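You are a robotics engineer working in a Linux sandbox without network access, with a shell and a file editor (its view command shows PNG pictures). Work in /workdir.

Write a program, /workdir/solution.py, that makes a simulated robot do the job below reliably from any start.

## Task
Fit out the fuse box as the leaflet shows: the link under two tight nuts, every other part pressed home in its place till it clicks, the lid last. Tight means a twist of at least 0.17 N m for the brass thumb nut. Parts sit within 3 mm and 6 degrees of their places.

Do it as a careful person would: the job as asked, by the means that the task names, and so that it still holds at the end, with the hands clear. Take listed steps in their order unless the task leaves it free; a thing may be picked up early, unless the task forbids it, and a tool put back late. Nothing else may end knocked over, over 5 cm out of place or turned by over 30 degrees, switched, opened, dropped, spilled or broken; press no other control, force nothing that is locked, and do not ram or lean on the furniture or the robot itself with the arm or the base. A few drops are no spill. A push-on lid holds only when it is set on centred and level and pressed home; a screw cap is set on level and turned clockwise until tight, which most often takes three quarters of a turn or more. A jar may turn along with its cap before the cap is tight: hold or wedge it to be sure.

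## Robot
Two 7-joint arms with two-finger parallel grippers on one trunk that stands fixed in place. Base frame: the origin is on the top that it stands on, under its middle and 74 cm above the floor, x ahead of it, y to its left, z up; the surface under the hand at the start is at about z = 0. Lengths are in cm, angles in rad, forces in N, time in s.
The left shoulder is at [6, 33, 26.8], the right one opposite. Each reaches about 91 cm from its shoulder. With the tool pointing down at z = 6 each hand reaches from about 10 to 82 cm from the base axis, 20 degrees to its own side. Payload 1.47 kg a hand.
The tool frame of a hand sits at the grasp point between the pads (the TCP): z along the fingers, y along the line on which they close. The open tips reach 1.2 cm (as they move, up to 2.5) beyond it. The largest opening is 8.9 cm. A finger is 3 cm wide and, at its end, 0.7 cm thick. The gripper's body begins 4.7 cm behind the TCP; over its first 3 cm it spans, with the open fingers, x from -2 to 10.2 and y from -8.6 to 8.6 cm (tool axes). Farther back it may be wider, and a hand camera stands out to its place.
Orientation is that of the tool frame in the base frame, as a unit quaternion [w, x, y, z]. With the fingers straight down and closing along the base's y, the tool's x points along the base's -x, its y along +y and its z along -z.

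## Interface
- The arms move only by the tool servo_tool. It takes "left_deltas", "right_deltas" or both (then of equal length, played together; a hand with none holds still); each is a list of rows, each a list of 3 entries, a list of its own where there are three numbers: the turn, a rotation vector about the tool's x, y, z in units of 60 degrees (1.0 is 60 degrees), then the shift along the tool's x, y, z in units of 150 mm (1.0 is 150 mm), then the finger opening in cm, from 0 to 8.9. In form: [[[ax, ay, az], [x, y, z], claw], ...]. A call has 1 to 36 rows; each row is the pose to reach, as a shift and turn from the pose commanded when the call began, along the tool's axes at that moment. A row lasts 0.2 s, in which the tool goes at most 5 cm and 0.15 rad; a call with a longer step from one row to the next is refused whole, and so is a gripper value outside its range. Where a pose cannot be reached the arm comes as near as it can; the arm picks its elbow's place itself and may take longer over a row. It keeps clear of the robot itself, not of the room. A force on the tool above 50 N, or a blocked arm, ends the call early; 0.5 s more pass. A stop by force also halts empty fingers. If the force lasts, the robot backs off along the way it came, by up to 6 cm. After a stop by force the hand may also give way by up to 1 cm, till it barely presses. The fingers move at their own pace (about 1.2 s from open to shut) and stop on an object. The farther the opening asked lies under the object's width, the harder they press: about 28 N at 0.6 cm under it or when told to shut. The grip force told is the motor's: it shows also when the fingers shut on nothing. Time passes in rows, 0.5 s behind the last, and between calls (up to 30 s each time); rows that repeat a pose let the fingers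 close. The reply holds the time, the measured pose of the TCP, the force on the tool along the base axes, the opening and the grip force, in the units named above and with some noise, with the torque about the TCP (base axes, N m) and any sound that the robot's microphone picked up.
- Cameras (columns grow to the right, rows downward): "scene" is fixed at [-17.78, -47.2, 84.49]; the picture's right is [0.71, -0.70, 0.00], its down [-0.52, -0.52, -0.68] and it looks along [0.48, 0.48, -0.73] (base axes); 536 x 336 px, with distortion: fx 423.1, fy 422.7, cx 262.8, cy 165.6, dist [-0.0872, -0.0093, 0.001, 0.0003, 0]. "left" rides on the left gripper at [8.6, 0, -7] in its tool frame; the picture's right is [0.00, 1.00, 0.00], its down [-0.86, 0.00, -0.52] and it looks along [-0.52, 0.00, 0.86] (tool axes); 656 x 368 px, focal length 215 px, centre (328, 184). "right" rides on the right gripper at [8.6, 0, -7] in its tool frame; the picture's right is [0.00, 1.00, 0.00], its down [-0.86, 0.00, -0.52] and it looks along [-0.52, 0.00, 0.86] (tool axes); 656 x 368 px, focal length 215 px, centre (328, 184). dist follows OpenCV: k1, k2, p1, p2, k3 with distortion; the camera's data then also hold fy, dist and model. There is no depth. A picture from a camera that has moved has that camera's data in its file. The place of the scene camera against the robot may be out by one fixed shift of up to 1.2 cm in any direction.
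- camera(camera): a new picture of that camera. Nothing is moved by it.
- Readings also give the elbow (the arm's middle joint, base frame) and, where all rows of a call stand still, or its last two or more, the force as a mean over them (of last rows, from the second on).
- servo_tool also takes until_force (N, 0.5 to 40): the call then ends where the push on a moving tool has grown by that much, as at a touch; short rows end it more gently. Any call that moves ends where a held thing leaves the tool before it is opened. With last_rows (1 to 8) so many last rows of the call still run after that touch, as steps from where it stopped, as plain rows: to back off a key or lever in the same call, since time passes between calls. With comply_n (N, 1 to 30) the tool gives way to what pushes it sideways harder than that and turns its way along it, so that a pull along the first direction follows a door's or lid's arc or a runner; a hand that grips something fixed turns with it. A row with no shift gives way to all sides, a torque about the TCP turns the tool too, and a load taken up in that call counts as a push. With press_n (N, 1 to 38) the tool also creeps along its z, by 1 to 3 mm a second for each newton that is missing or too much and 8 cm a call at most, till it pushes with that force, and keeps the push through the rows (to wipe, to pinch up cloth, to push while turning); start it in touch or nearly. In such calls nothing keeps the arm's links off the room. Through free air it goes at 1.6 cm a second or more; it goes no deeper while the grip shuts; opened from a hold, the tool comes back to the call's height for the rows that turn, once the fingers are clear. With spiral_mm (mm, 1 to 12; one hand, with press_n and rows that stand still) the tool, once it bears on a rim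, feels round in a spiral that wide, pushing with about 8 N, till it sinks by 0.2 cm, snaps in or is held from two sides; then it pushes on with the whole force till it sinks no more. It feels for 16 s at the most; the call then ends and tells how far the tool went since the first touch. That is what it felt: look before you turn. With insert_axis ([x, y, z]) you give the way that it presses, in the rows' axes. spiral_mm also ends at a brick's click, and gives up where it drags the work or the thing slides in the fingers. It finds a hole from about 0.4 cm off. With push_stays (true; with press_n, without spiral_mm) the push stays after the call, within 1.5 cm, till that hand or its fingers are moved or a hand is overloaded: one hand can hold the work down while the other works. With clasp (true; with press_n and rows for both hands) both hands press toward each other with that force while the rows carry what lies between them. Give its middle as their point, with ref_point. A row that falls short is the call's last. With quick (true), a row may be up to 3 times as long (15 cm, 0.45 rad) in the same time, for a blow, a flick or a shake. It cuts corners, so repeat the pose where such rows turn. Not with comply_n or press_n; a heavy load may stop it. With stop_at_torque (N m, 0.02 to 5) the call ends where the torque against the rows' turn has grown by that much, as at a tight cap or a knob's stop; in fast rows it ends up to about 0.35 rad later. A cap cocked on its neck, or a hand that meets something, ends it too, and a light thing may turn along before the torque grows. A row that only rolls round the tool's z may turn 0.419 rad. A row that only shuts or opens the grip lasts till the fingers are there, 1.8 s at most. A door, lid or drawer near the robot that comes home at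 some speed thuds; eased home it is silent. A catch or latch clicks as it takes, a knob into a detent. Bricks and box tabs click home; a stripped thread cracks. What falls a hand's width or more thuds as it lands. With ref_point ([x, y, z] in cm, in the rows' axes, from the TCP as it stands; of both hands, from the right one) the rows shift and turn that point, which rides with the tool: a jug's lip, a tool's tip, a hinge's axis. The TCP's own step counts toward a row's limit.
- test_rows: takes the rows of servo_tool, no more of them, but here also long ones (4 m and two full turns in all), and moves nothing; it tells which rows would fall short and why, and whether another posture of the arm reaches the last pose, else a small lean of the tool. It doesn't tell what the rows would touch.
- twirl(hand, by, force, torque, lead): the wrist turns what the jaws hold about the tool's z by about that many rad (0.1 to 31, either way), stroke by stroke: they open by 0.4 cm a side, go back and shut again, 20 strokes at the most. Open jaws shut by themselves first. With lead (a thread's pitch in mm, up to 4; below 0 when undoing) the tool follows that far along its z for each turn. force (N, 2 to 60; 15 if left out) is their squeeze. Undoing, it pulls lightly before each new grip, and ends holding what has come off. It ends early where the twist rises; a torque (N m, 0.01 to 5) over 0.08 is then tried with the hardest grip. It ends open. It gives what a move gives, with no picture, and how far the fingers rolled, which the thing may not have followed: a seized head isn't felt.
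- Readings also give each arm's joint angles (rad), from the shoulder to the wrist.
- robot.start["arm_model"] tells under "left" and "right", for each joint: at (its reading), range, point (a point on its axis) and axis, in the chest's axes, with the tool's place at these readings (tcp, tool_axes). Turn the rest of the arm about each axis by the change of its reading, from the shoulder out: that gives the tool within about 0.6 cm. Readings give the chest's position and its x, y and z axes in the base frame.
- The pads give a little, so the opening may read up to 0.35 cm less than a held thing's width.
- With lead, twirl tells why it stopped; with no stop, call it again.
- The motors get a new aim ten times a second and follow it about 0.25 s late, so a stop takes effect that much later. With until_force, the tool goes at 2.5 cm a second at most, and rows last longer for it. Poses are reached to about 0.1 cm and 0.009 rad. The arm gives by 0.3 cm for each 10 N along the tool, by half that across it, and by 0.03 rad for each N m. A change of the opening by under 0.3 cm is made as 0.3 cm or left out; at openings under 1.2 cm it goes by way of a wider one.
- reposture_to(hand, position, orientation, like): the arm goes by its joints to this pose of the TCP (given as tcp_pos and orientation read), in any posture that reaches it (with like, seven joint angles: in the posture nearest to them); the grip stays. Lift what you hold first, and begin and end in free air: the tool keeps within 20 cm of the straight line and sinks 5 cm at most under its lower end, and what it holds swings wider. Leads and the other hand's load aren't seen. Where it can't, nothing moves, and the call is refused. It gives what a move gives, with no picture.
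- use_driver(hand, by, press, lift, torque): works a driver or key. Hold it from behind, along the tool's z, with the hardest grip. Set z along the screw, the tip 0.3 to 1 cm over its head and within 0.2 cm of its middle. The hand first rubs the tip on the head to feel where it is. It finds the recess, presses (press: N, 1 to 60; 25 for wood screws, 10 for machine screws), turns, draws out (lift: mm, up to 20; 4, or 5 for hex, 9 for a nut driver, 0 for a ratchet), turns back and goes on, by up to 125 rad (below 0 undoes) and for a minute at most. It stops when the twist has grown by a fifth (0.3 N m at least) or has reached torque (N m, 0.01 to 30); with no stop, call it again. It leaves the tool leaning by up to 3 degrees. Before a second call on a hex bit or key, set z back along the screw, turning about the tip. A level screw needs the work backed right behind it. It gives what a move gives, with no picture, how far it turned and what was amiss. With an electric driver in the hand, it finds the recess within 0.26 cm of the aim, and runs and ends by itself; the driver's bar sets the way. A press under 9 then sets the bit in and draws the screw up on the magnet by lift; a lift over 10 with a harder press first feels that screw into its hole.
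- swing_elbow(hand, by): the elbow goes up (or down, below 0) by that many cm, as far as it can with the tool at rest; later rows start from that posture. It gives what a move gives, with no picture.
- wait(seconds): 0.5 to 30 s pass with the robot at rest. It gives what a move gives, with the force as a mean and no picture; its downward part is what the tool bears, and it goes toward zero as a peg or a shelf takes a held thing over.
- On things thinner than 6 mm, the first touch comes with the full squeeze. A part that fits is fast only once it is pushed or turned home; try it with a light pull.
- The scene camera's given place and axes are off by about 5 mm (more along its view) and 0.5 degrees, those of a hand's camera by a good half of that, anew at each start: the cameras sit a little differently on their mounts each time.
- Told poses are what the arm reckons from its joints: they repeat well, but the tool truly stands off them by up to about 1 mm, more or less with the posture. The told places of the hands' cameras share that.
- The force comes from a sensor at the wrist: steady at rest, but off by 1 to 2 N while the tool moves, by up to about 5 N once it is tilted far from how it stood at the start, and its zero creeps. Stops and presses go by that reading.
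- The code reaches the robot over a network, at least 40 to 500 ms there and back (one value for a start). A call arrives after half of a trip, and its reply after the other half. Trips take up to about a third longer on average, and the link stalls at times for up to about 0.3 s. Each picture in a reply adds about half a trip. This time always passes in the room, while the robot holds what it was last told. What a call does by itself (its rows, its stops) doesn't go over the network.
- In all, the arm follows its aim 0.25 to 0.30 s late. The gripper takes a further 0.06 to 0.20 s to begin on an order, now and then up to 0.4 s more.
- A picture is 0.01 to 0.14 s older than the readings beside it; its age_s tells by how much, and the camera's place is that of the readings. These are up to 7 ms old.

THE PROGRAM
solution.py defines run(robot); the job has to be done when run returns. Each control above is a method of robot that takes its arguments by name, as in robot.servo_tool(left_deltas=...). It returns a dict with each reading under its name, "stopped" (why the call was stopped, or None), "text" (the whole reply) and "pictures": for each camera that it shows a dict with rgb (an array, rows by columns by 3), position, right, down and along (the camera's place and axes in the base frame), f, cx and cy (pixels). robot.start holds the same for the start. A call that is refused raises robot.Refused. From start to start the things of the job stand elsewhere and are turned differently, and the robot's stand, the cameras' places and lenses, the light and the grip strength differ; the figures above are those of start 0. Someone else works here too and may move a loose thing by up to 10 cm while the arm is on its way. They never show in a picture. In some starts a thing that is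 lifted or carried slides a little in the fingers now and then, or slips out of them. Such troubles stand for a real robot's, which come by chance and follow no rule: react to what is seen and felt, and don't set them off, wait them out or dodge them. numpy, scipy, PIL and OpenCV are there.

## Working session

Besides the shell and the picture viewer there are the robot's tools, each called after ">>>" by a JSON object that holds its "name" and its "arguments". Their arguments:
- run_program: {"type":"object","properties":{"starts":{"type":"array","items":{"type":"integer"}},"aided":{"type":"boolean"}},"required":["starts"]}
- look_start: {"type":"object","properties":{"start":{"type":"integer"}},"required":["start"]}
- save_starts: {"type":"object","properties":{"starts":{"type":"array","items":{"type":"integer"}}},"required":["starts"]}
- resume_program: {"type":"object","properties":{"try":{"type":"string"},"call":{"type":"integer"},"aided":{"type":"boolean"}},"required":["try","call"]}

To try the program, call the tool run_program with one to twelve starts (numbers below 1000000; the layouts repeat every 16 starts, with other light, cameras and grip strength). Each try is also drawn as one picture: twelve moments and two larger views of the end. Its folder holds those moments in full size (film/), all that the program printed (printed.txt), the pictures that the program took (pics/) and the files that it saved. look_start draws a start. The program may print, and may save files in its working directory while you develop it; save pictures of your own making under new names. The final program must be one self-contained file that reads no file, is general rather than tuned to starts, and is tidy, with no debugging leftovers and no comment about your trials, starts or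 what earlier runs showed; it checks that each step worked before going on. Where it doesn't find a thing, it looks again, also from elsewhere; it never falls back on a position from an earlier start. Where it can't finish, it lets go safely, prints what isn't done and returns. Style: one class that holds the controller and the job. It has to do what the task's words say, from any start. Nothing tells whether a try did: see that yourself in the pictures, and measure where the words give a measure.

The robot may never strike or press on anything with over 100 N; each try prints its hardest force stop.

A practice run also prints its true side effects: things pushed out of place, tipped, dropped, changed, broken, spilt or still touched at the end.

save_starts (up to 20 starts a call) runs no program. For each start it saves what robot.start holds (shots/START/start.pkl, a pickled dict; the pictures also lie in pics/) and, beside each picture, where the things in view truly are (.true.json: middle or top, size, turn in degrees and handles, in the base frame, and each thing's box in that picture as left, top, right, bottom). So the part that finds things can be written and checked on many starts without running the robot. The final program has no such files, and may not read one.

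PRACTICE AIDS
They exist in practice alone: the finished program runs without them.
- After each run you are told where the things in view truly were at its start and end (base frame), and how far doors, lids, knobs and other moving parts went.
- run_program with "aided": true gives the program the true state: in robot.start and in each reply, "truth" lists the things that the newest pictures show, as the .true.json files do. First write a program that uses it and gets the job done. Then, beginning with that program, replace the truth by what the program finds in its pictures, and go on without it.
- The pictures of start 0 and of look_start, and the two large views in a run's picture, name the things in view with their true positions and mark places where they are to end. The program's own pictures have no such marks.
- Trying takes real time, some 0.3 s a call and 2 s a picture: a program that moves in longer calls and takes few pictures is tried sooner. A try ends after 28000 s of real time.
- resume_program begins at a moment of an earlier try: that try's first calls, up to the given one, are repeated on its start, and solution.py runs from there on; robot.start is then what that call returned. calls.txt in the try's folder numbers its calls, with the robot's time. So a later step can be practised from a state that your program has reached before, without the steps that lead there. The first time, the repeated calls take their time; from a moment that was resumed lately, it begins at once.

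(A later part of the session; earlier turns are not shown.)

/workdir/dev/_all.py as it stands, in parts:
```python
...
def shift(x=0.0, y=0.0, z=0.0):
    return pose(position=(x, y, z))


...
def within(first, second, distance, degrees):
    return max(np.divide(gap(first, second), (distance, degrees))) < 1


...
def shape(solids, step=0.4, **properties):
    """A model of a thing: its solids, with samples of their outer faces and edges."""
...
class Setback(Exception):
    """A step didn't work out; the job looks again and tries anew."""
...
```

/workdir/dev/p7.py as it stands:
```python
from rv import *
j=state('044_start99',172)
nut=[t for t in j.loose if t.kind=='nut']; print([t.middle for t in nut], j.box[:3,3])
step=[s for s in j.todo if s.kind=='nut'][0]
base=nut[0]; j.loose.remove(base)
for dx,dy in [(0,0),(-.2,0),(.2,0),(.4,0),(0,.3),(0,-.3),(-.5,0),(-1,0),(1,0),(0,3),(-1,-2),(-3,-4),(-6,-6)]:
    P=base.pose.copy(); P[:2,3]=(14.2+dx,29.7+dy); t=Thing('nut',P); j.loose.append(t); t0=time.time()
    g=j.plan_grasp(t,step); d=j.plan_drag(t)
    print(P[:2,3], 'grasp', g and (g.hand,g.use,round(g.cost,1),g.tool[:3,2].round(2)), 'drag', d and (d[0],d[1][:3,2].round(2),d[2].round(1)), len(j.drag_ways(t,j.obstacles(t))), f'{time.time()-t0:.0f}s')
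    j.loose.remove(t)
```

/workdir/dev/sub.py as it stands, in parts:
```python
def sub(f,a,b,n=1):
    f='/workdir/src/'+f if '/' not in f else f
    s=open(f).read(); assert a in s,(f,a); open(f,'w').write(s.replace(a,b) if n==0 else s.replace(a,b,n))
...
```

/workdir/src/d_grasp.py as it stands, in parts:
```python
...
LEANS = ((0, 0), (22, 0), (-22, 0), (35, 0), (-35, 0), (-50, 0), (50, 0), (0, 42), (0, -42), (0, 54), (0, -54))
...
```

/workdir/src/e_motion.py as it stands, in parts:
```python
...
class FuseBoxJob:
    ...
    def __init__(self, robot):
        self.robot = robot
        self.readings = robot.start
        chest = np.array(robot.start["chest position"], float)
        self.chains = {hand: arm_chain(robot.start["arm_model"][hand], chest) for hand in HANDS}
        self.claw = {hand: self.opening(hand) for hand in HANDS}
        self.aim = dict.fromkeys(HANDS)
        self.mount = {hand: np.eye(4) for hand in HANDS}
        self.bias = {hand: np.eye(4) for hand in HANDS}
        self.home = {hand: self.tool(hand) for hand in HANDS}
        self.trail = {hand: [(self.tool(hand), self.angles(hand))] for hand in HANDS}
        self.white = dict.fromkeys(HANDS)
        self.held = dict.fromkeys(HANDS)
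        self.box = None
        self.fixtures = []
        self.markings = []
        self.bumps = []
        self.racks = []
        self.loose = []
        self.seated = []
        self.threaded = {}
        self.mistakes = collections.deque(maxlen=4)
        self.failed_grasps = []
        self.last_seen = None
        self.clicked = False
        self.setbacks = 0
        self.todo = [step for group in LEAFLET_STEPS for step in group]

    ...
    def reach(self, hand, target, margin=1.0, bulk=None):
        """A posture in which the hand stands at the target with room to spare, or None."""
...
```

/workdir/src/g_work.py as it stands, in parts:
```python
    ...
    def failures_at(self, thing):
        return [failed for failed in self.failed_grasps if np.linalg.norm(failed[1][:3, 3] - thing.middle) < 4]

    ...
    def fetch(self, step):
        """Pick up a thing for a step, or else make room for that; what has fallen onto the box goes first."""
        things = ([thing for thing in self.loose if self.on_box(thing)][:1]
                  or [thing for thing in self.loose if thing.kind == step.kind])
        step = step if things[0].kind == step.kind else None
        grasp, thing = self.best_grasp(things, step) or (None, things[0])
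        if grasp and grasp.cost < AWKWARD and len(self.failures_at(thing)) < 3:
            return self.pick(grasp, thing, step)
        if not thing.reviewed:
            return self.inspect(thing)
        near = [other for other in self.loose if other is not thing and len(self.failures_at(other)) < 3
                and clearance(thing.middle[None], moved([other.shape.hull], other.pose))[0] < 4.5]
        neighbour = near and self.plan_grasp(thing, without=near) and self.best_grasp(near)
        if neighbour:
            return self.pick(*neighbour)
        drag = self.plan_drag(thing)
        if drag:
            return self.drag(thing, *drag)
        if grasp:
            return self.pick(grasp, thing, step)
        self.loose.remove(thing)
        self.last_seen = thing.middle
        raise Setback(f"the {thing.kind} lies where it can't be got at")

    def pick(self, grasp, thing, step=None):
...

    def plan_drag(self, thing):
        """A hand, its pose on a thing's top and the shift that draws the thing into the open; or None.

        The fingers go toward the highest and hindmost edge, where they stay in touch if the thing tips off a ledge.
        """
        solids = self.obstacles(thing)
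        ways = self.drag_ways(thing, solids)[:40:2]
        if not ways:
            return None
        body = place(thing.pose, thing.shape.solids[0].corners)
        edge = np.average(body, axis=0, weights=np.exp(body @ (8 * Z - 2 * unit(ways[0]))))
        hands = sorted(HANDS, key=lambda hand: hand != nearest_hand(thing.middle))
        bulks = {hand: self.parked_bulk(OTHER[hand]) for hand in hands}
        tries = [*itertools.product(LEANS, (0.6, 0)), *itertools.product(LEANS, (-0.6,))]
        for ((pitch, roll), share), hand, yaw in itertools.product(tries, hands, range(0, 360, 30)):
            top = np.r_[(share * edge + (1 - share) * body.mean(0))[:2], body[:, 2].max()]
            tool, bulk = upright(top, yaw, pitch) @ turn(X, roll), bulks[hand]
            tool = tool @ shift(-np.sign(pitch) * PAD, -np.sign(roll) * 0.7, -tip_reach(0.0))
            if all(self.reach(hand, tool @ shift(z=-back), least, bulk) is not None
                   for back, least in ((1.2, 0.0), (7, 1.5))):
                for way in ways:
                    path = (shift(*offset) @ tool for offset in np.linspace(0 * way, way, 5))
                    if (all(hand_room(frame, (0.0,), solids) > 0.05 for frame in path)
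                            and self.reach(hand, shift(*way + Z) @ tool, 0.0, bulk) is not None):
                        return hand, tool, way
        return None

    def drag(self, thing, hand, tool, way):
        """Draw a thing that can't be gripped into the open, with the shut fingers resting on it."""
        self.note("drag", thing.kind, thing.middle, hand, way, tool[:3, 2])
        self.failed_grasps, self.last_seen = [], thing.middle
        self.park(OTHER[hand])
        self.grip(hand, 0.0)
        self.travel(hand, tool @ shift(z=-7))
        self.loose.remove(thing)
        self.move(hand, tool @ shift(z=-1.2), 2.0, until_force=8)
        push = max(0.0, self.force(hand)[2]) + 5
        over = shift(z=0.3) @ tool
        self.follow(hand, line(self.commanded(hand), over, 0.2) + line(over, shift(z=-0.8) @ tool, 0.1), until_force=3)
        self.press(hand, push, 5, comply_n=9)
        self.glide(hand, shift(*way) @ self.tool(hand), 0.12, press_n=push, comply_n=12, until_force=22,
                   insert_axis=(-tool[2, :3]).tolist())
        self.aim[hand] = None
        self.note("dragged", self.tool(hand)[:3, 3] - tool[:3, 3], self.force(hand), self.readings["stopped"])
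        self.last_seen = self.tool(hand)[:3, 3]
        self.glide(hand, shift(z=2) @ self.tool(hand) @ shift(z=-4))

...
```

```bash
cd /workdir
./py - <<'EOF'
from sub import *
sub('src/g_work.py','''        drag = self.plan_drag(thing)
        if drag:''','''        drag = self.plan_drag(thing, LEANS[:5] if grasp and len(self.failures_at(thing)) < 3 else LEANS)
        if drag:''')
sub('src/g_work.py','def plan_drag(self, thing):','def plan_drag(self, thing, leans):')
sub('src/g_work.py','''[*itertools.product(LEANS, (0.6, 0)), *itertools.product(LEANS, (-0.6,))]''','''[*itertools.product(leans, (0.6, 0)), *itertools.product(leans, (-0.6,))]''')
sub('src/g_work.py','''            if all(self.reach(hand, tool @ shift(z=-back), least, bulk) is not None
                   for back, least in ((1.2, 0.0), (7, 1.5))):''','''            if not any(within(tool, tried, 0.5, 40) for tried in self.drags) and all(
                    self.reach(hand, tool @ shift(z=-back), least, bulk) is not None
                    for back, least in ((1.2, 0.0), (7, 1.5))):''')
sub('src/g_work.py','''        self.failed_grasps, self.last_seen = [], thing.middle
''','''        self.failed_grasps, self.last_seen = [], thing.middle
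        self.drags.append(tool)
''')
sub('src/e_motion.py','''        self.failed_grasps = []
''','''        self.failed_grasps = []
        self.drags = collections.deque(maxlen=3)
''')
EOF
grep -n "plan_drag" src/*.py dev/*.py | cut -c1-150; grep -n "def state" -A14 dev/rv.py
```

```text
src/g_work.py:63:        drag = self.plan_drag(thing, LEANS[:5] if grasp and len(self.failures_at(thing)) < 3 else LEANS)
src/g_work.py:141:    def plan_drag(self, thing, leans):
dev/_all.py:1866:        drag = self.plan_drag(thing)
dev/_all.py:1944:    def plan_drag(self, thing):
dev/cover.py:26:    g=j.plan_grasp(t,step); dr=None if g and g.cost<AWKWARD else j.plan_drag(t)
dev/final_047.py:1781:        drag = self.plan_drag(thing)
dev/final_047.py:1857:    def plan_drag(self, thing):
dev/final_052.py:1791:        drag = self.plan_drag(thing)
dev/final_052.py:1867:    def plan_drag(self, thing):
dev/final_053.py:1804:        drag = self.plan_drag(thing)
dev/final_053.py:1880:    def plan_drag(self, thing):
dev/final_058.py:1844:        drag = self.plan_drag(thing)
dev/final_058.py:1920:    def plan_drag(self, thing):
dev/final_060.py:1858:        drag = self.plan_drag(thing)
dev/final_060.py:1934:    def plan_drag(self, thing):
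dev/p11.py:11:    g=j.plan_grasp(t,step); d=j.plan_drag(t)
dev/p5.py:14:            d=None if p else j.plan_drag(t)
dev/p6.py:23:                res.append(f'{g.use[0]}{g.cost:.0f}' if g and g.cost<AWKWARD else (f'({g.cost:.0f})' if g else '')+('D' if j.plan_drag(t)
dev/p7.py:8:    g=j.plan_grasp(t,step); d=j.plan_drag(t)
dev/p8.py:25:    g=j.plan_grasp(t,step); d=j.plan_drag(t)
dev/x_e2.py:24:                plan=j.plan_drag(t); j.fixtures=j.fixtures[:-1]
19:def state(r,n=None):
20-    fs=sorted(glob.glob(rundir(r)+'/state_*.pkl')); f=fs[-1] if n is None else [f for f in fs if int(f[-8:-4])<=n][-1]
21-    from mock import Mock
22-    j=FuseBoxJob(Mock(0)); d=pickle.load(open(f,'rb')); allsteps=[s for g in LEAFLET_STEPS for s in g]
23-    for k in('loose','seated','mistakes'): d[k]=[Thing(*t) for t in d[k]]
24-    d['held']={h:t and Held(*t) for h,t in d['held'].items()}; d['todo']=[allsteps[i] for i in d['todo']]
25-    if d['racks'] and not isinstance(d['racks'][0],tuple): d['fixtures']=d['fixtures'][:10]+d['fixtures'][12:]; d['markings']=d['markings'][:len(BOX_MARKINGS)]; d['racks']=[(r.shape,r.pose) for r in d['racks']]
26-    d['racks']=[Rack(*r) for r in d['racks']]
27-    d.pop("last_station",0); d['mistakes']=collections.deque(d['mistakes'],4); vars(j).update(d); j.note=lambda *a: print(*a); j.dump=lambda *a:0; j.save=lambda:0
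28-    return j
29-def save(name,im): cv2.imwrite(f'/workdir/v/{name}.png',np.ascontiguousarray(im[...,::-1]))
```

```bash
cd /workdir && ./py - <<'EOF'
from sub import *
sub('src/g_work.py','''        self.loose.remove(thing)
        self.last_seen = thing.middle
        raise Setback(f"the {thing.kind} lies where''','''        self.loose.remove(thing)
        self.drags.clear()
        self.last_seen = thing.middle
        raise Setback(f"the {thing.kind} lies where''')
EOF
sed -i 's/j.plan_drag(t)/j.plan_drag(t,LEANS)/' dev/cover.py dev/p11.py dev/p5.py dev/p6.py dev/p7.py dev/p8.py dev/x_e2.py; ./mk; (time ./py dev/p11.py | grep -v "^    ") 2>&1 | cut -c1-200 | head -12; for z in box rack leaflet wall; do ./py dev/cover.py $z 0 24 | cut -c1-160; done
```

```text
2385 solution.py
-139 [12.9  25.5   1.42] grasp None drag ('left', array([-0.29,  0.5 , -0.82]), array([ 6.1, -3.5,  0. ])) 137 2s
4
41 [12.9  25.5   1.42] grasp ('left', 'move', np.float64(25.2), array([ 0.53,  0.46, -0.71])) drag ('left', array([-0.29,  0.5 , -0.82]), array([ 6.1, -3.5,  0. ])) 137 2s
10
-49 [12.9  25.5   1.42] grasp None drag ('left', array([-0.29,  0.5 , -0.82]), array([ 6.1, -3.5,  0. ])) 137 2s
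12
131 [12.9  25.5   1.42] grasp ('left', 'move', np.float64(16.9), array([-0.39,  0.44, -0.81])) drag ('left', array([-0.29,  0.5 , -0.82]), array([ 6.1, -3.5,  0. ])) 135 2s
27
red fuse [36.59  2.5   0.43]; blue fuse [ 28.33 -21.96   0.43]; black relay [37.78  8.78  1.38]; red fuse [ 2.62 -9.01  0.43]; green fuse [ 19.1  -32.53   0.43]; orange fuse [ 42.65 -24.45   0.43]; bl

real	0m9.343s
user	0m9.193s
box {'grasp': 24}
rack {'grasp': 17, 'awk': 1, 'neigh': 3, 'drag': 3}
2 NONE red fuse [72.1 17.8  0.4] gap 0.1 z[-0.6 -0.8  0. ] box[35. 13.]  0s
3 NONE flasher [ 72.7 -30.7   1.4] gap 0.3 z[ 0.1 -1.  -0. ] box[ 35. -17.]  0s
5 NONE red fuse [71.4 -7.1  0.4] gap 0.2 z[-0.4 -0.9 -0. ] box[35. -2.]  16s
7 NONE puller [71.2 36.2  0.5] gap 0.1 z[0.6 0.8 0. ] box[35. 13.]  17s
8 NONE red fuse [ 71.7 -13.    1.4] gap 0.2 z[-0.4  0.9  0. ] box[35. -2.]  16s
9 NONE red fuse [ 69.9 -20.3   0.4] gap 0.0 z[ 0.2 -1.  -0. ] box[35.  3.]  16s
12 NONE red fuse [55.8  5.2  1.4] gap 0.3 z[-0.9 -0.3  0. ] box[ 35. -17.]  12s
17 NONE red fuse [ 71.7 -13.1   0.4] gap 0.0 z[ 0.4  0.9 -0. ] box[35. -2.]  18s
20 NONE red fuse [72.6 -8.   1.4] gap 0.1 z[ 0.4 -0.9  0. ] box[35. 13.]  17s
21 NONE red fuse [ 70.5 -40.3   0.4] gap 0.1 z[-0.1 -1.   0. ] box[ 35. -17.]  16s
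23 NONE nut [70.4  9.8  1.1] gap 0.2 z[-0.9  0.4  0. ] box[35. -2.]  14s
leaflet {'drag': 6, 'grasp': 7, 'NONE': 11}
0 NONE puller [ 72.9 -17.1   0.5] gap 0.2 z[ 0.1  1.  -0. ] box[35.  3.]  19s
10 NONE link [63.  42.4  0.8] gap 0.0 z[-0. -0. -1.] box[25.  8.]  18s
13 NONE red fuse [72.4 49.   0.4] gap 0.3 z[-1.   0.1  0. ] box[35.  8.]  21s
17 NONE red fuse [72.4  3.9  0.4] gap 0.1 z[-0.9 -0.3  0. ] box[35. -2.]  0s
19 NONE flasher [62.8 19.2  1.4] gap 0.1 z[0.4 0.9 0. ] box[25.  8.]  0s
wall {'NONE': 5, 'drag': 12, 'grasp': 7}
```

```bash
cd /workdir && (time timeout 560 ./py dev/stress.py 0 12) 2>&1 | tail -20 | cut -c1-200
```

```text
0 ok   green fuse [  0.8 -51.7   1.4] box [35.1  3. ] up [-1.  0.  0.] grasp:pass 0 [] 3
1 ok   blue fuse [ 7.1 -6.7  1.4] box [25.  8.] up [-1.  0.  0.] grasp:move grasp:pass 0 [] 9
2 ok   purple relay [ 53.4 -38.4   1.4] box [34.9 13. ] up [ 0.  1. -0.] grasp:pass 0 [] 3
3 ok   orange fuse [  5.7 -20.5   1.4] box [ 35. -17.] up [-1.  0.  0.] grasp:pass 0 [] 4
4 ok   blue fuse [ 64.4 -42.1   0.4] box [35.  8.] up [ 0.  1. -0.] grasp:pass 0 [] 5
5 ok   red fuse [64.2 42.7  1.4] box [35. -2.] up [-1.  0.  0.] grasp:pass 0 [] 2
6 ok   white relay [41.  23.2  1.4] box [25.  8.] up [ 1. -0. -0.] grasp:move grasp:pass 0 [] 45
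7 ok   blue fuse [ 50.7 -23.7   0.4] box [34.9 13. ] up [ 0.  1. -0.] grasp:pass 0 [] 2
8 ok   orange fuse [19.7 30.7  0.4] box [35. -2.] up [-0.  1.  0.] grasp:move drag grasp:move grasp:pass 0 [] 7
9 ok   white relay [60.2 41.1  1.4] box [35.1  3. ] up [-0.  1.  0.] grasp:pass 0 [] 3
10 ok   puller [37.2 31.9  0.5] box [25.  8.] up [-0.  1.  0.] grasp:pass 0 [] 2
11 ok   nut [ 38.9 -45.3   1.1] box [34.9 13. ] up [-0.  1.  0.] grasp:move grasp:set 0 [] 9

real	1m37.470s
user	1m35.860s
sys	0m0.161s
```

```bash
cd /workdir && ./mkfinal && awk 'length>120' solution.py | wc -l && python3 -m pyflakes solution.py 2>&1 | head; cp solution.py dev/final_062.py; diff dev/final_060.py solution.py
```

```text
2366 solution.py
0
python3.13: No module named pyflakes
1113a1114,1116
> # Degrees by which a hand may pitch to pinch a part, and by which it may pitch and roll to drag one.
> PITCHES = (0, 12, -12, 24, -24, 30, -30, 36, -36, 45, 54)
> LEANS = ((0, 0), (22, 0), (-22, 0), (35, 0), (-35, 0), (-50, 0), (50, 0), (0, 42), (0, -42), (0, 54), (0, -54))
1204c1207
<         pitches, far = ((0, 12, -12, 24, -24), 0.5) if jaw is Z else ((0, 12, -12, 24, -24, 30, -30, 36, -36), 2.0)
---
>         pitches, far = (PITCHES[:5], 0.5) if jaw is Z else (PITCHES, 2.0)
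1210c1213
<                 yield base, depths, area / len(cloud), width, cost + abs(pitch) / 20
---
>                 yield base, depths, area / len(cloud), width, cost + abs(pitch) / 20 + 3 * (abs(pitch) > 40)
1304a1308
>         self.drags = collections.deque(maxlen=3)
1858c1862
<         drag = self.plan_drag(thing)
---
>         drag = self.plan_drag(thing, LEANS[:5] if grasp and len(self.failures_at(thing)) < 3 else LEANS)
1863a1868
>         self.drags.clear()
1934c1939
<     def plan_drag(self, thing):
---
>     def plan_drag(self, thing, leans):
1946c1951,1953
<         for pitch, share, hand, yaw in itertools.product((0, 22, -22, 35, -35, 50), (0.6, 0), hands, range(0, 360, 30)):
---
>         bulks = {hand: self.parked_bulk(OTHER[hand]) for hand in hands}
>         tries = [*itertools.product(leans, (0.6, 0)), *itertools.product(leans, (-0.6,))]
>         for ((pitch, roll), share), hand, yaw in itertools.product(tries, hands, range(0, 360, 30)):
1948,1951c1955,1959
<             tool = upright(top, yaw, pitch) @ shift(-np.sign(pitch) * PAD, 0, -tip_reach(0.0))
<             bulk = self.parked_bulk(OTHER[hand])
<             if all(self.reach(hand, tool @ shift(z=-back), least, bulk) is not None
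<                    for back, least in ((1.2, 0.0), (7, 1.5))):
---
>             tool, bulk = upright(top, yaw, pitch) @ turn(X, roll), bulks[hand]
>             tool = tool @ shift(-np.sign(pitch) * PAD, -np.sign(roll) * 0.7, -tip_reach(0.0))
>             if not any(within(tool, tried, 0.5, 40) for tried in self.drags) and all(
>                     self.reach(hand, tool @ shift(z=-back), least, bulk) is not None
>                     for back, least in ((1.2, 0.0), (7, 1.5))):
1961a1970
>         self.drags.append(tool)
```

>>> {"name": "run_program", "arguments": {"starts": [168,169,170,187,172,173,174,175]}}

```text
start 168: the program ran to its end; ended at 2463 s after 1207 calls; force stops 0; side effects: none; picture: runs/062_start168/film.png
truly, at the start (base frame, cm): copper link middle [27.5, 29.4, 0.8], turned 156.0 degrees; brass thumb nut middle [33.8, 24.7, 0.8], turned 70.0 degrees; brass thumb nut middle [18.5, 20.2, 0.8], turned 24.0 degrees; brown relay middle [37.5, -11.7, 1.4], turned 108.0 degrees; white relay middle [16.3, -35.0, 1.4], turned 159.0 degrees; round flasher middle [44.7, -23.2, 1.4], turned -68.0 degrees; black relay middle [15.0, -8.1, 1.4], turned 127.0 degrees; purple relay middle [5.6, -13.3, 1.4], turned 61.0 degrees; red fuse middle [34.8, -41.2, 0.5], turned -49.0 degrees; yellow fuse middle [43.5, -2.9, 0.5], turned -9.0 degrees; green fuse middle [9.7, 3.2, 0.5], turned -7.0 degrees; blue fuse middle [28.2, -39.4, 0.5], turned 130.0 degrees; orange fuse middle [32.9, -25.3, 0.5], turned -172.0 degrees; green fuse middle [43.9, 3.5, 0.5], turned -57.0 degrees; orange fuse middle [20.2, -3.2, 1.0], turned 180.0 degrees; yellow fuse middle [14.0, -16.1, 0.5], turned 107.0 degrees
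truly, at the end (base frame, cm): copper link middle [27.9, -4.3, 5.4], turned -90.0 degrees; brass thumb nut middle [30.4, -4.4, 5.6], turned 127.0 degrees; brass thumb nut middle [25.4, -4.4, 5.6], turned -122.0 degrees; brown relay middle [34.8, 11.0, 4.4], turned 90.0 degrees; white relay middle [34.8, 7.0, 4.4], turned -90.0 degrees; round flasher middle [34.7, 3.0, 4.5], turned 92.0 degrees; black relay middle [34.8, -1.0, 4.4], turned -90.0 degrees; purple relay middle [34.7, -5.0, 4.4], turned 90.0 degrees; red fuse middle [30.3, 11.8, 4.1], turned 90.0 degrees; yellow fuse middle [25.5, 4.6, 4.1], turned 90.0 degrees; green fuse middle [25.5, 11.8, 4.1], turned 90.0 degrees; blue fuse middle [25.5, -0.2, 4.1], turned 90.0 degrees; orange fuse middle [30.3, 2.2, 4.1], turned 90.0 degrees; green fuse middle [30.3, 7.0, 4.1], turned 90.0 degrees; orange fuse middle [25.5, 9.4, 4.1], turned 90.0 degrees; yellow fuse middle [30.3, 9.4, 4.1], turned 90.0 degrees
The nut has stopped a stroke at a twist of 0.22 N m.
Setback: the nut isn't between the pads of the left hand.
The nut has stopped a stroke at a twist of 0.22 N m.
All is fitted.

start 169: the program ran to its end; ended at 2688 s after 1173 calls; force stops 0; side effects: none; picture: runs/062_start169/film.png
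truly, at the start (base frame, cm): copper link middle [27.4, 53.5, 0.8], turned 110.0 degrees; brass thumb nut middle [18.6, 29.7, 0.8], turned 28.0 degrees; brass thumb nut middle [16.7, 19.8, 0.8], turned 75.0 degrees; brown relay middle [39.2, -20.6, 1.4], turned 93.0 degrees; white relay middle [53.9, -19.3, 1.4], turned -65.0 degrees; round flasher middle [46.7, 2.5, 1.4], turned 52.0 degrees; black relay middle [48.1, 17.2, 1.4], turned 81.0 degrees; purple relay middle [42.4, -5.8, 1.8], turned -90.0 degrees; red fuse middle [35.4, -4.1, 1.3], turned -100.0 degrees; yellow fuse middle [36.9, -9.5, 0.5], turned 136.0 degrees; green fuse middle [31.4, -8.2, 0.5], turned 95.0 degrees; blue fuse middle [56.7, -27.0, 0.5], turned 50.0 degrees; orange fuse middle [8.2, -12.0, 0.5], turned 96.0 degrees; green fuse middle [17.9, 0.6, 0.5], turned 70.0 degrees; orange fuse middle [24.9, -33.6, 0.5], turned 118.0 degrees; yellow fuse middle [40.2, -36.4, 0.5], turned 84.0 degrees
truly, at the end (base frame, cm): copper link middle [32.9, 0.7, 5.4], turned -91.0 degrees; brass thumb nut middle [30.4, 0.6, 5.6], turned 138.0 degrees; brass thumb nut middle [35.4, 0.6, 5.6], turned 175.0 degrees; brown relay middle [39.7, 16.0, 4.4], turned 90.0 degrees; white relay middle [39.8, 12.0, 4.4], turned 90.0 degrees; round flasher middle [39.7, 8.0, 4.5], turned -90.0 degrees; black relay middle [39.8, 4.0, 4.4], turned -90.0 degrees; purple relay middle [39.8, 0.0, 4.4], turned -90.0 degrees; red fuse middle [30.5, 7.2, 4.1], turned -90.0 degrees; yellow fuse middle [30.5, 9.6, 4.1], turned -90.0 degrees; green fuse middle [30.5, 16.8, 4.1], turned -90.0 degrees; blue fuse middle [35.3, 9.6, 4.1], turned -90.0 degrees; orange fuse middle [30.5, 14.4, 4.1], turned -90.0 degrees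; green fuse middle [35.3, 12.0, 4.1], turned -90.0 degrees; orange fuse middle [35.3, 7.2, 4.1], turned -90.0 degrees; yellow fuse middle [35.3, 14.4, 4.1], turned -90.0 degrees
The nut has stopped a stroke at a twist of 0.22 N m.
The nut has stopped a stroke at a twist of 0.22 N m.
All is fitted.

start 170: the program ran to its end; ended at 2376 s after 1132 calls; force stops 0; side effects: none; picture: runs/062_start170/film.png
truly, at the start (base frame, cm): copper link middle [19.5, 24.8, 0.8], turned 60.0 degrees; brass thumb nut middle [15.3, 49.1, 0.8], turned 163.0 degrees; brass thumb nut middle [46.2, 26.1, 0.8], turned 113.0 degrees; brown relay middle [26.1, -28.7, 1.4], turned 84.0 degrees; white relay middle [58.0, -21.6, 1.4], turned 156.0 degrees; round flasher middle [43.9, -24.7, 2.7], turned -90.0 degrees; purple relay middle [48.8, -32.6, 1.4], turned 138.0 degrees; red fuse middle [33.2, 0.0, 1.1], turned -90.0 degrees; yellow fuse middle [50.7, -12.2, 0.5], turned 160.0 degrees; green fuse middle [40.6, -33.1, 0.5], turned 53.0 degrees; blue fuse middle [50.2, -21.5, 0.5], turned -84.0 degrees; orange fuse middle [14.7, -20.9, 0.5], turned 51.0 degrees; green fuse middle [18.7, -12.5, 0.5], turned -114.0 degrees; orange fuse middle [50.3, 2.0, 0.5], turned -112.0 degrees; yellow fuse middle [31.4, -27.2, 0.5], turned -174.0 degrees; red fuse middle [38.2, -22.4, 0.5], turned 40.0 degrees
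truly, at the end (base frame, cm): copper link middle [32.9, 5.7, 5.4], turned 91.0 degrees; brass thumb nut middle [30.4, 5.6, 5.6], turned 1.0 degrees; brass thumb nut middle [35.4, 5.6, 5.6], turned -90.0 degrees; brown relay middle [39.8, 21.0, 4.4], turned -90.0 degrees; white relay middle [39.8, 17.0, 4.4], turned 90.0 degrees; round flasher middle [39.7, 13.0, 4.5], turned 90.0 degrees; black relay middle [39.8, 9.0, 4.4], turned -90.0 degrees; purple relay middle [39.8, 5.0, 4.4], turned 90.0 degrees; red fuse middle [30.5, 12.2, 4.1], turned -90.0 degrees; yellow fuse middle [35.3, 19.4, 4.1], turned -90.0 degrees; green fuse middle [35.3, 17.0, 4.1], turned -90.0 degrees; blue fuse middle [35.3, 14.6, 4.1], turned -90.0 degrees; orange fuse middle [30.5, 19.4, 4.1], turned -90.0 degrees; green fuse middle [30.5, 21.8, 4.1], turned 90.0 degrees; orange fuse middle [35.3, 12.2, 4.1], turned -90.0 degrees; yellow fuse middle [30.5, 14.6, 4.1], turned 90.0 degrees
The nut has stopped a stroke at a twist of 0.22 N m.
The nut has stopped a stroke at a twist of 0.22 N m.
Setback: the white relay has left the left hand.
Setback: the orange fuse isn't where it was seen.
Setback: the blue fuse has left the left hand.
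Setback: the lid has left the left hand.
All is fitted.

start 187: the program ran to its end; ended at 2502 s after 1138 calls; force stops 0; side effects: none; picture: runs/062_start187/film.png
truly, at the start (base frame, cm): copper link middle [26.0, 16.0, 0.8], turned 62.0 degrees; brass thumb nut middle [19.4, 37.3, 0.8], turned -61.0 degrees; brown relay middle [48.0, -16.3, 1.4], turned -158.0 degrees; white relay middle [25.9, -17.7, 1.4], turned -99.0 degrees; round flasher middle [43.4, -50.2, 1.4], turned 71.0 degrees; black relay middle [17.7, -28.5, 1.4], turned 59.0 degrees; purple relay middle [19.5, -10.4, 1.4], turned -52.0 degrees; red fuse middle [16.7, -21.5, 0.5], turned -53.0 degrees; yellow fuse middle [13.1, -8.4, 0.5], turned 150.0 degrees; green fuse middle [16.3, 5.1, 0.5], turned 112.0 degrees; blue fuse middle [51.5, -34.6, 0.5], turned -6.0 degrees; green fuse middle [33.1, -16.7, 0.5], turned -90.0 degrees; orange fuse middle [38.5, -18.5, 0.5], turned -61.0 degrees; yellow fuse middle [44.9, -0.4, 1.0], turned 0.0 degrees; red fuse middle [38.3, -14.5, 1.3], turned -92.0 degrees; blue fuse middle [25.9, -49.8, 0.5], turned -12.0 degrees
truly, at the end (base frame, cm): copper link middle [32.9, -9.4, 5.4], turned -89.0 degrees; brass thumb nut middle [35.4, -9.4, 5.6], turned -130.0 degrees; brass thumb nut middle [30.4, -9.4, 5.6], turned -62.0 degrees; brown relay middle [39.8, 6.0, 4.4], turned -90.0 degrees; white relay middle [39.7, 2.0, 4.4], turned 90.0 degrees; round flasher middle [39.7, -2.0, 4.5], turned -89.0 degrees; black relay middle [39.8, -6.0, 4.4], turned 90.0 degrees; purple relay middle [39.8, -10.0, 4.4], turned 90.0 degrees; yellow fuse middle [35.3, 4.4, 4.1], turned -90.0 degrees; green fuse middle [35.3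, 2.0, 4.1], turned -90.0 degrees; blue fuse middle [35.3, -0.4, 4.1], turned -90.0 degrees; orange fuse middle [30.5, 4.4, 4.1], turned 90.0 degrees; green fuse middle [30.5, 6.8, 4.1], turned -90.0 degrees; orange fuse middle [35.3, -2.8, 4.1], turned 90.0 degrees; yellow fuse middle [30.5, -0.4, 4.1], turned 90.0 degrees; red fuse middle [30.5, -2.8, 4.1], turned 90.0 degrees
The nut has stopped a stroke at a twist of 0.22 N m.
The nut has stopped a stroke at a twist of 0.22 N m.
Setback: the right hand has met something.
All is fitted.

start 172: the program ran to its end; ended at 2246 s after 1086 calls; force stops 0; side effects: none; picture: runs/062_start172/film.png
truly, at the start (base frame, cm): copper link middle [16.8, 11.4, 0.8], turned -2.0 degrees; brass thumb nut middle [33.1, 38.7, 0.8], turned 14.0 degrees; brass thumb nut middle [26.1, 47.2, 0.8], turned 57.0 degrees; brown relay middle [59.1, -25.0, 1.4], turned -138.0 degrees; white relay middle [52.8, -17.3, 1.4], turned 138.0 degrees; round flasher middle [36.5, -4.2, 1.4], turned 40.0 degrees; black relay middle [47.7, 0.8, 1.4], turned 88.0 degrees; purple relay middle [35.5, -28.3, 1.4], turned 91.0 degrees; red fuse middle [15.1, -14.4, 0.5], turned -147.0 degrees; yellow fuse middle [15.3, -6.1, 0.5], turned -140.0 degrees; green fuse middle [31.5, -1.9, 0.5], turned 42.0 degrees; blue fuse middle [48.5, -31.2, 0.5], turned -70.0 degrees; orange fuse middle [12.3, 1.7, 0.5], turned 132.0 degrees; green fuse middle [38.0, -20.4, 0.5], turned -60.0 degrees; yellow fuse middle [15.0, 19.0, 0.5], turned 80.0 degrees; red fuse middle [20.8, -19.1, 0.5], turned -102.0 degrees
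truly, at the end (base frame, cm): copper link middle [32.9, 5.7, 5.4], turned -90.0 degrees; brass thumb nut middle [35.4, 5.6, 5.6], turned 67.0 degrees; brass thumb nut middle [30.4, 5.6, 5.6], turned 179.0 degrees; brown relay middle [39.7, 21.0, 4.4], turned 90.0 degrees; white relay middle [39.8, 17.0, 4.4], turned 90.0 degrees; round flasher middle [39.7, 13.0, 4.5], turned 93.0 degrees; black relay middle [39.8, 9.0, 4.4], turned -90.0 degrees; purple relay middle [39.8, 5.0, 4.4], turned 90.0 degrees; red fuse middle [30.5, 12.2, 4.1], turned 90.0 degrees; yellow fuse middle [35.3, 19.4, 4.1], turned -90.0 degrees; green fuse middle [30.5, 21.8, 4.1], turned -90.0 degrees; blue fuse middle [35.3, 14.6, 4.1], turned -90.0 degrees; orange fuse middle [35.3, 12.2, 4.1], turned 90.0 degrees; green fuse middle [35.3, 17.0, 4.1], turned -90.0 degrees; orange fuse middle [30.5, 19.4, 4.1], turned -90.0 degrees; yellow fuse middle [30.5, 14.6, 4.1], turned -90.0 degrees
The nut has stopped a stroke at a twist of 0.22 N m.
The nut has stopped a stroke at a twist of 0.22 N m.
All is fitted.

start 173: the program ran to its end; ended at 2174 s after 1065 calls; force stops 0; side effects: none; picture: runs/062_start173/film.png
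truly, at the start (base frame, cm): copper link middle [19.4, 11.6, 0.8], turned 109.0 degrees; brass thumb nut middle [21.4, 17.9, 0.8], turned -158.0 degrees; brass thumb nut middle [38.5, 25.2, 0.8], turned 128.0 degrees; brown relay middle [45.4, 5.2, 1.8], turned 34.0 degrees; white relay middle [47.8, -5.4, 1.4], turned -85.0 degrees; round flasher middle [31.1, -32.5, 1.4], turned 115.0 degrees; black relay middle [45.1, 12.7, 1.8], turned 0.0 degrees; purple relay middle [10.8, -15.4, 1.4], turned 168.0 degrees; red fuse middle [17.5, 1.0, 0.5], turned -128.0 degrees; yellow fuse middle [20.1, -9.2, 0.5], turned 122.0 degrees; green fuse middle [60.9, -22.6, 0.5], turned -172.0 degrees; blue fuse middle [53.7, -32.3, 0.5], turned 45.0 degrees; orange fuse middle [11.9, -9.3, 0.5], turned -177.0 degrees; green fuse middle [22.2, -33.6, 0.5], turned -25.0 degrees; orange fuse middle [35.9, -38.8, 0.5], turned 98.0 degrees; yellow fuse middle [24.2, -17.7, 0.5], turned 158.0 degrees
truly, at the end (base frame, cm): copper link middle [32.9, 0.7, 5.4], turned -90.0 degrees; brass thumb nut middle [35.4, 0.6, 5.6], turned 92.0 degrees; brass thumb nut middle [30.4, 0.6, 5.6], turned 170.0 degrees; brown relay middle [39.8, 16.0, 4.4], turned -90.0 degrees; white relay middle [39.8, 12.0, 4.4], turned 90.0 degrees; round flasher middle [39.7, 8.0, 4.5], turned 91.0 degrees; black relay middle [39.8, 4.0, 4.4], turned -90.0 degrees; purple relay middle [39.8, 0.0, 4.4], turned -90.0 degrees; red fuse middle [30.5, 7.2, 4.1], turned 90.0 degrees; yellow fuse middle [35.3, 14.4, 4.1], turned -90.0 degrees; green fuse middle [30.5, 16.8, 4.1], turned 90.0 degrees; blue fuse middle [35.3, 9.6, 4.1], turned -90.0 degrees; orange fuse middle [30.5, 14.4, 4.1], turned -90.0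 degrees; green fuse middle [35.3, 12.0, 4.1], turned 90.0 degrees; orange fuse middle [35.3, 7.2, 4.1], turned -90.0 degrees; yellow fuse middle [30.5, 9.6, 4.1], turned 90.0 degrees
Setback: the nut has left the left hand.
The nut has stopped a stroke at a twist of 0.22 N m.
The nut has stopped a stroke at a twist of 0.22 N m.
All is fitted.

start 174: the program ran to its end; ended at 2522 s after 1076 calls; force stops 0; side effects: none; picture: runs/062_start174/film.png
truly, at the start (base frame, cm): copper link middle [21.2, 51.5, 0.8], turned -149.0 degrees; brass thumb nut middle [48.2, 20.6, 0.8], turned 4.0 degrees; brass thumb nut middle [19.9, 16.8, 0.8], turned -56.0 degrees; brown relay middle [46.6, 7.4, 1.4], turned 73.0 degrees; round flasher middle [40.1, -7.8, 1.4], turned -21.0 degrees; black relay middle [54.4, -15.4, 1.4], turned 155.0 degrees; purple relay middle [15.4, -13.6, 1.4], turned -11.0 degrees; red fuse middle [20.0, -6.3, 0.5], turned -159.0 degrees; yellow fuse middle [25.4, -1.6, 0.5], turned 93.0 degrees; green fuse middle [50.9, -6.1, 0.5], turned -136.0 degrees; blue fuse middle [26.1, 9.5, 1.3], turned -177.0 degrees; orange fuse middle [31.1, -29.2, 0.5], turned -133.0 degrees; green fuse middle [29.5, -2.9, 0.5], turned -32.0 degrees; orange fuse middle [20.8, -28.4, 0.5], turned -43.0 degrees; yellow fuse middle [15.4, 9.1, 0.5], turned 144.0 degrees; red fuse middle [41.9, -33.9, 0.5], turned 150.0 degrees
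truly, at the end (base frame, cm): copper link middle [33.0, 5.6, 5.4], turned -90.0 degrees; brass thumb nut middle [35.4, 5.6, 5.6], turned 165.0 degrees; brass thumb nut middle [30.4, 5.6, 5.6], turned 2.0 degrees; brown relay middle [39.8, 21.0, 4.4], turned -90.0 degrees; white relay middle [39.8, 17.0, 4.4], turned 90.0 degrees; round flasher middle [39.7, 13.0, 4.5], turned 92.0 degrees; black relay middle [39.8, 9.0, 4.4], turned 90.0 degrees; purple relay middle [39.8, 5.0, 4.4], turned -90.0 degrees; red fuse middle [30.5, 12.2, 4.1], turned -90.0 degrees; yellow fuse middle [30.5, 14.6, 4.1], turned 90.0 degrees; green fuse middle [35.3, 17.0, 4.1], turned -90.0 degrees; blue fuse middle [30.5, 9.8, 4.1], turned 90.0 degrees; orange fuse middle [35.3, 12.2, 4.1], turned 90.0 degrees; green fuse middle [30.5, 21.8, 4.1], turned 90.0 degrees; orange fuse middle [30.5, 19.4, 4.1], turned 90.0 degrees; yellow fuse middle [35.4, 19.4, 4.1], turned 90.0 degrees
The nut has stopped a stroke at a twist of 0.22 N m.
The nut has stopped a stroke at a twist of 0.22 N m.
Setback: the red fuse isn't where it was seen.
All is fitted.

start 175: the program ran to its end; ended at 2415 s after 1101 calls; force stops 0; side effects: none; picture: runs/062_start175/film.png
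truly, at the start (base frame, cm): copper link middle [5.9, 18.3, 0.8], turned -46.0 degrees; brass thumb nut middle [21.9, 27.9, 0.8], turned -71.0 degrees; brass thumb nut middle [25.9, 47.4, 0.8], turned -31.0 degrees; brown relay middle [48.8, 10.9, 1.4], turned -145.0 degrees; white relay middle [48.4, 18.8, 1.4], turned 89.0 degrees; round flasher middle [12.5, -6.3, 1.4], turned 113.0 degrees; black relay middle [38.9, -10.1, 1.4], turned 171.0 degrees; purple relay middle [49.8, -1.2, 1.4], turned -116.0 degrees; red fuse middle [53.7, -21.4, 0.5], turned 178.0 degrees; yellow fuse middle [39.0, -21.0, 0.5], turned 175.0 degrees; green fuse middle [24.9, 9.6, 1.0], turned 180.0 degrees; blue fuse middle [49.3, -30.8, 0.5], turned -121.0 degrees; orange fuse middle [39.7, -31.1, 0.5], turned -133.0 degrees; green fuse middle [29.1, 0.2, 1.3], turned -80.0 degrees; orange fuse middle [36.8, -1.9, 0.5], turned 40.0 degrees; yellow fuse middle [25.5, -34.3, 0.5], turned 61.0 degrees
truly, at the end (base frame, cm): copper link middle [32.9, 5.7, 5.4], turned 90.0 degrees; brass thumb nut middle [30.4, 5.6, 5.6], turned -157.0 degrees; brass thumb nut middle [35.4, 5.6, 5.6], turned -82.0 degrees; brown relay middle [39.8, 21.0, 4.4], turned -90.0 degrees; white relay middle [39.8, 17.0, 4.4], turned -90.0 degrees; round flasher middle [39.7, 13.0, 4.5], turned 91.0 degrees; black relay middle [39.8, 9.0, 4.4], turned 90.0 degrees; purple relay middle [39.8, 5.0, 4.4], turned 90.0 degrees; red fuse middle [35.3, 21.8, 4.1], turned -90.0 degrees; yellow fuse middle [35.3, 19.4, 4.1], turned -90.0 degrees; green fuse middle [30.5, 21.8, 4.1], turned 90.0 degrees; blue fuse middle [35.3, 14.6, 4.1], turned -90.0 degrees; orange fuse middle [35.3, 12.2, 4.1], turned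 -90.0 degrees; green fuse middle [35.3, 17.0, 4.1], turned -90.0 degrees; orange fuse middle [30.5, 19.4, 4.1], turned 90.0 degrees; yellow fuse middle [30.5, 14.6, 4.1], turned 90.0 degrees
The nut has stopped a stroke at a twist of 0.22 N m.
Setback: the nut has left the right hand.
The nut has stopped a stroke at a twist of 0.22 N m.
Setback: the flasher has left the right hand.
All is fitted.
```

```bash
cd /workdir; ls runs/062_start187 runs/062_start187/film; cat runs/062_start187/printed.txt; grep -n -i "stop" runs/062_start187/calls.txt | grep -v -i "until_force\|stop_at" | head -20; head -c 600 runs/062_start187/calls.txt
```

```text
runs/062_start187:
calls.txt
film
film.png
pics
printed.txt
solution.py

runs/062_start187/film:
00_0s.png
01_52s.png
02_108s.png
03_195s.png
04_356s.png
05_553s.png
06_911s.png
07_1199s.png
08_1476s.png
09_1724s.png
10_2120s.png
11_2502s.png
The nut has stopped a stroke at a twist of 0.22 N m.
The nut has stopped a stroke at a twist of 0.22 N m.
Setback: the right hand has met something.
All is fitted.
1 2.4 s reposture_to
2 2.6 s camera
3 9.7 s reposture_to
4 9.9 s camera
5 17.2 s reposture_to
6 19.7 s reposture_to
7 19.9 s camera
8 22.1 s reposture_to
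9 22.4 s camera
10 25.2 s reposture_to
11 25.4 s camera
12 28.5 s reposture_to
13 28.7 s camera
14 31.6 s reposture_to
15 31.8 s camera
16 34.2 s reposture_to
17 34.5 s camera
18 37.5 s reposture_to
19 39.8 s reposture_to
20 42.1 s reposture_to
21 44.3 s reposture_to
22 44.5 s camera
23 46.0 s reposture_to
24 46.2 s camera
25 49.0 s reposture_to
26 49.2 s camera
27 52.3 s reposture_to
28 52.5 s camera
29 55.5 s reposture_to
30 55.7 s camera
3
```

View /workdir/runs/062_start170/film.png

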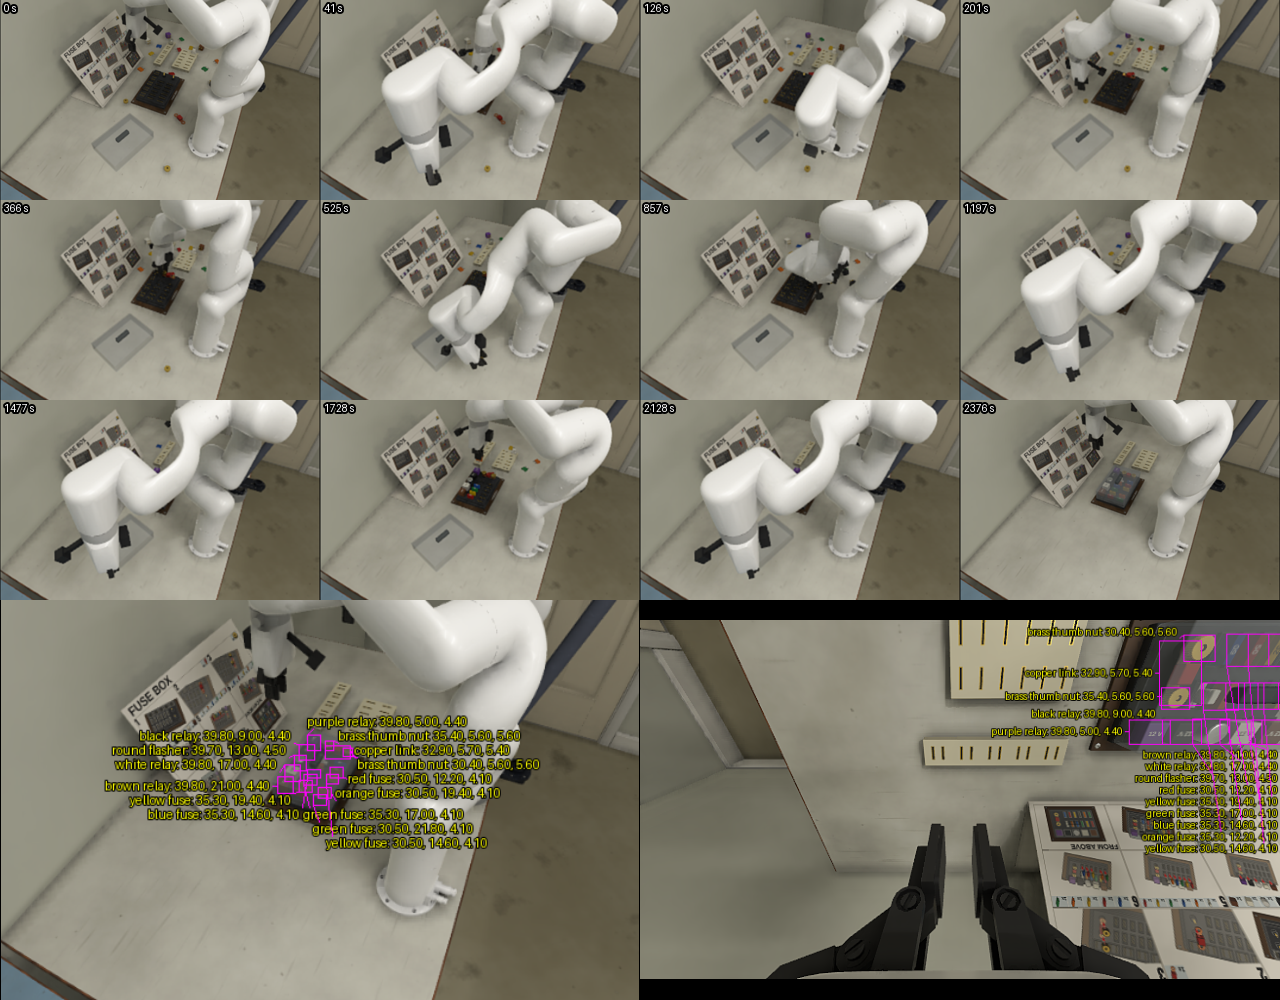

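```bash
cd /workdir && cat > dev/ends.py <<'EOF'
import sys,glob,cv2,numpy as np
rows=[]
ds=sorted(glob.glob(f'runs/{sys.argv[1]}_start*'))
tiles=[]
for d in ds:
    f=sorted(glob.glob(d+'/film/11_*.png'))
    if not f: continue
    im=cv2.imread(f[0]); h,w=im.shape[:2]
    c=im[int(h*.15):int(h*.7),int(w*.25):int(w*.75)]
    c=cv2.resize(c,(400,int(400*c.shape[0]/c.shape[1])),interpolation=cv2.INTER_CUBIC)
    cv2.putText(c,d.split('start')[1],(5,20),0,.7,(0,255,255),2); tiles.append(c)
while len(tiles)%4: tiles.append(tiles[0]*0)
cv2.imwrite('v/ends.png',np.vstack([np.hstack(tiles[i:i+4]) for i in range(0,len(tiles),4)])); print(im.shape)
EOF
./py dev/ends.py 062
```

```text
(400, 640, 3)
```

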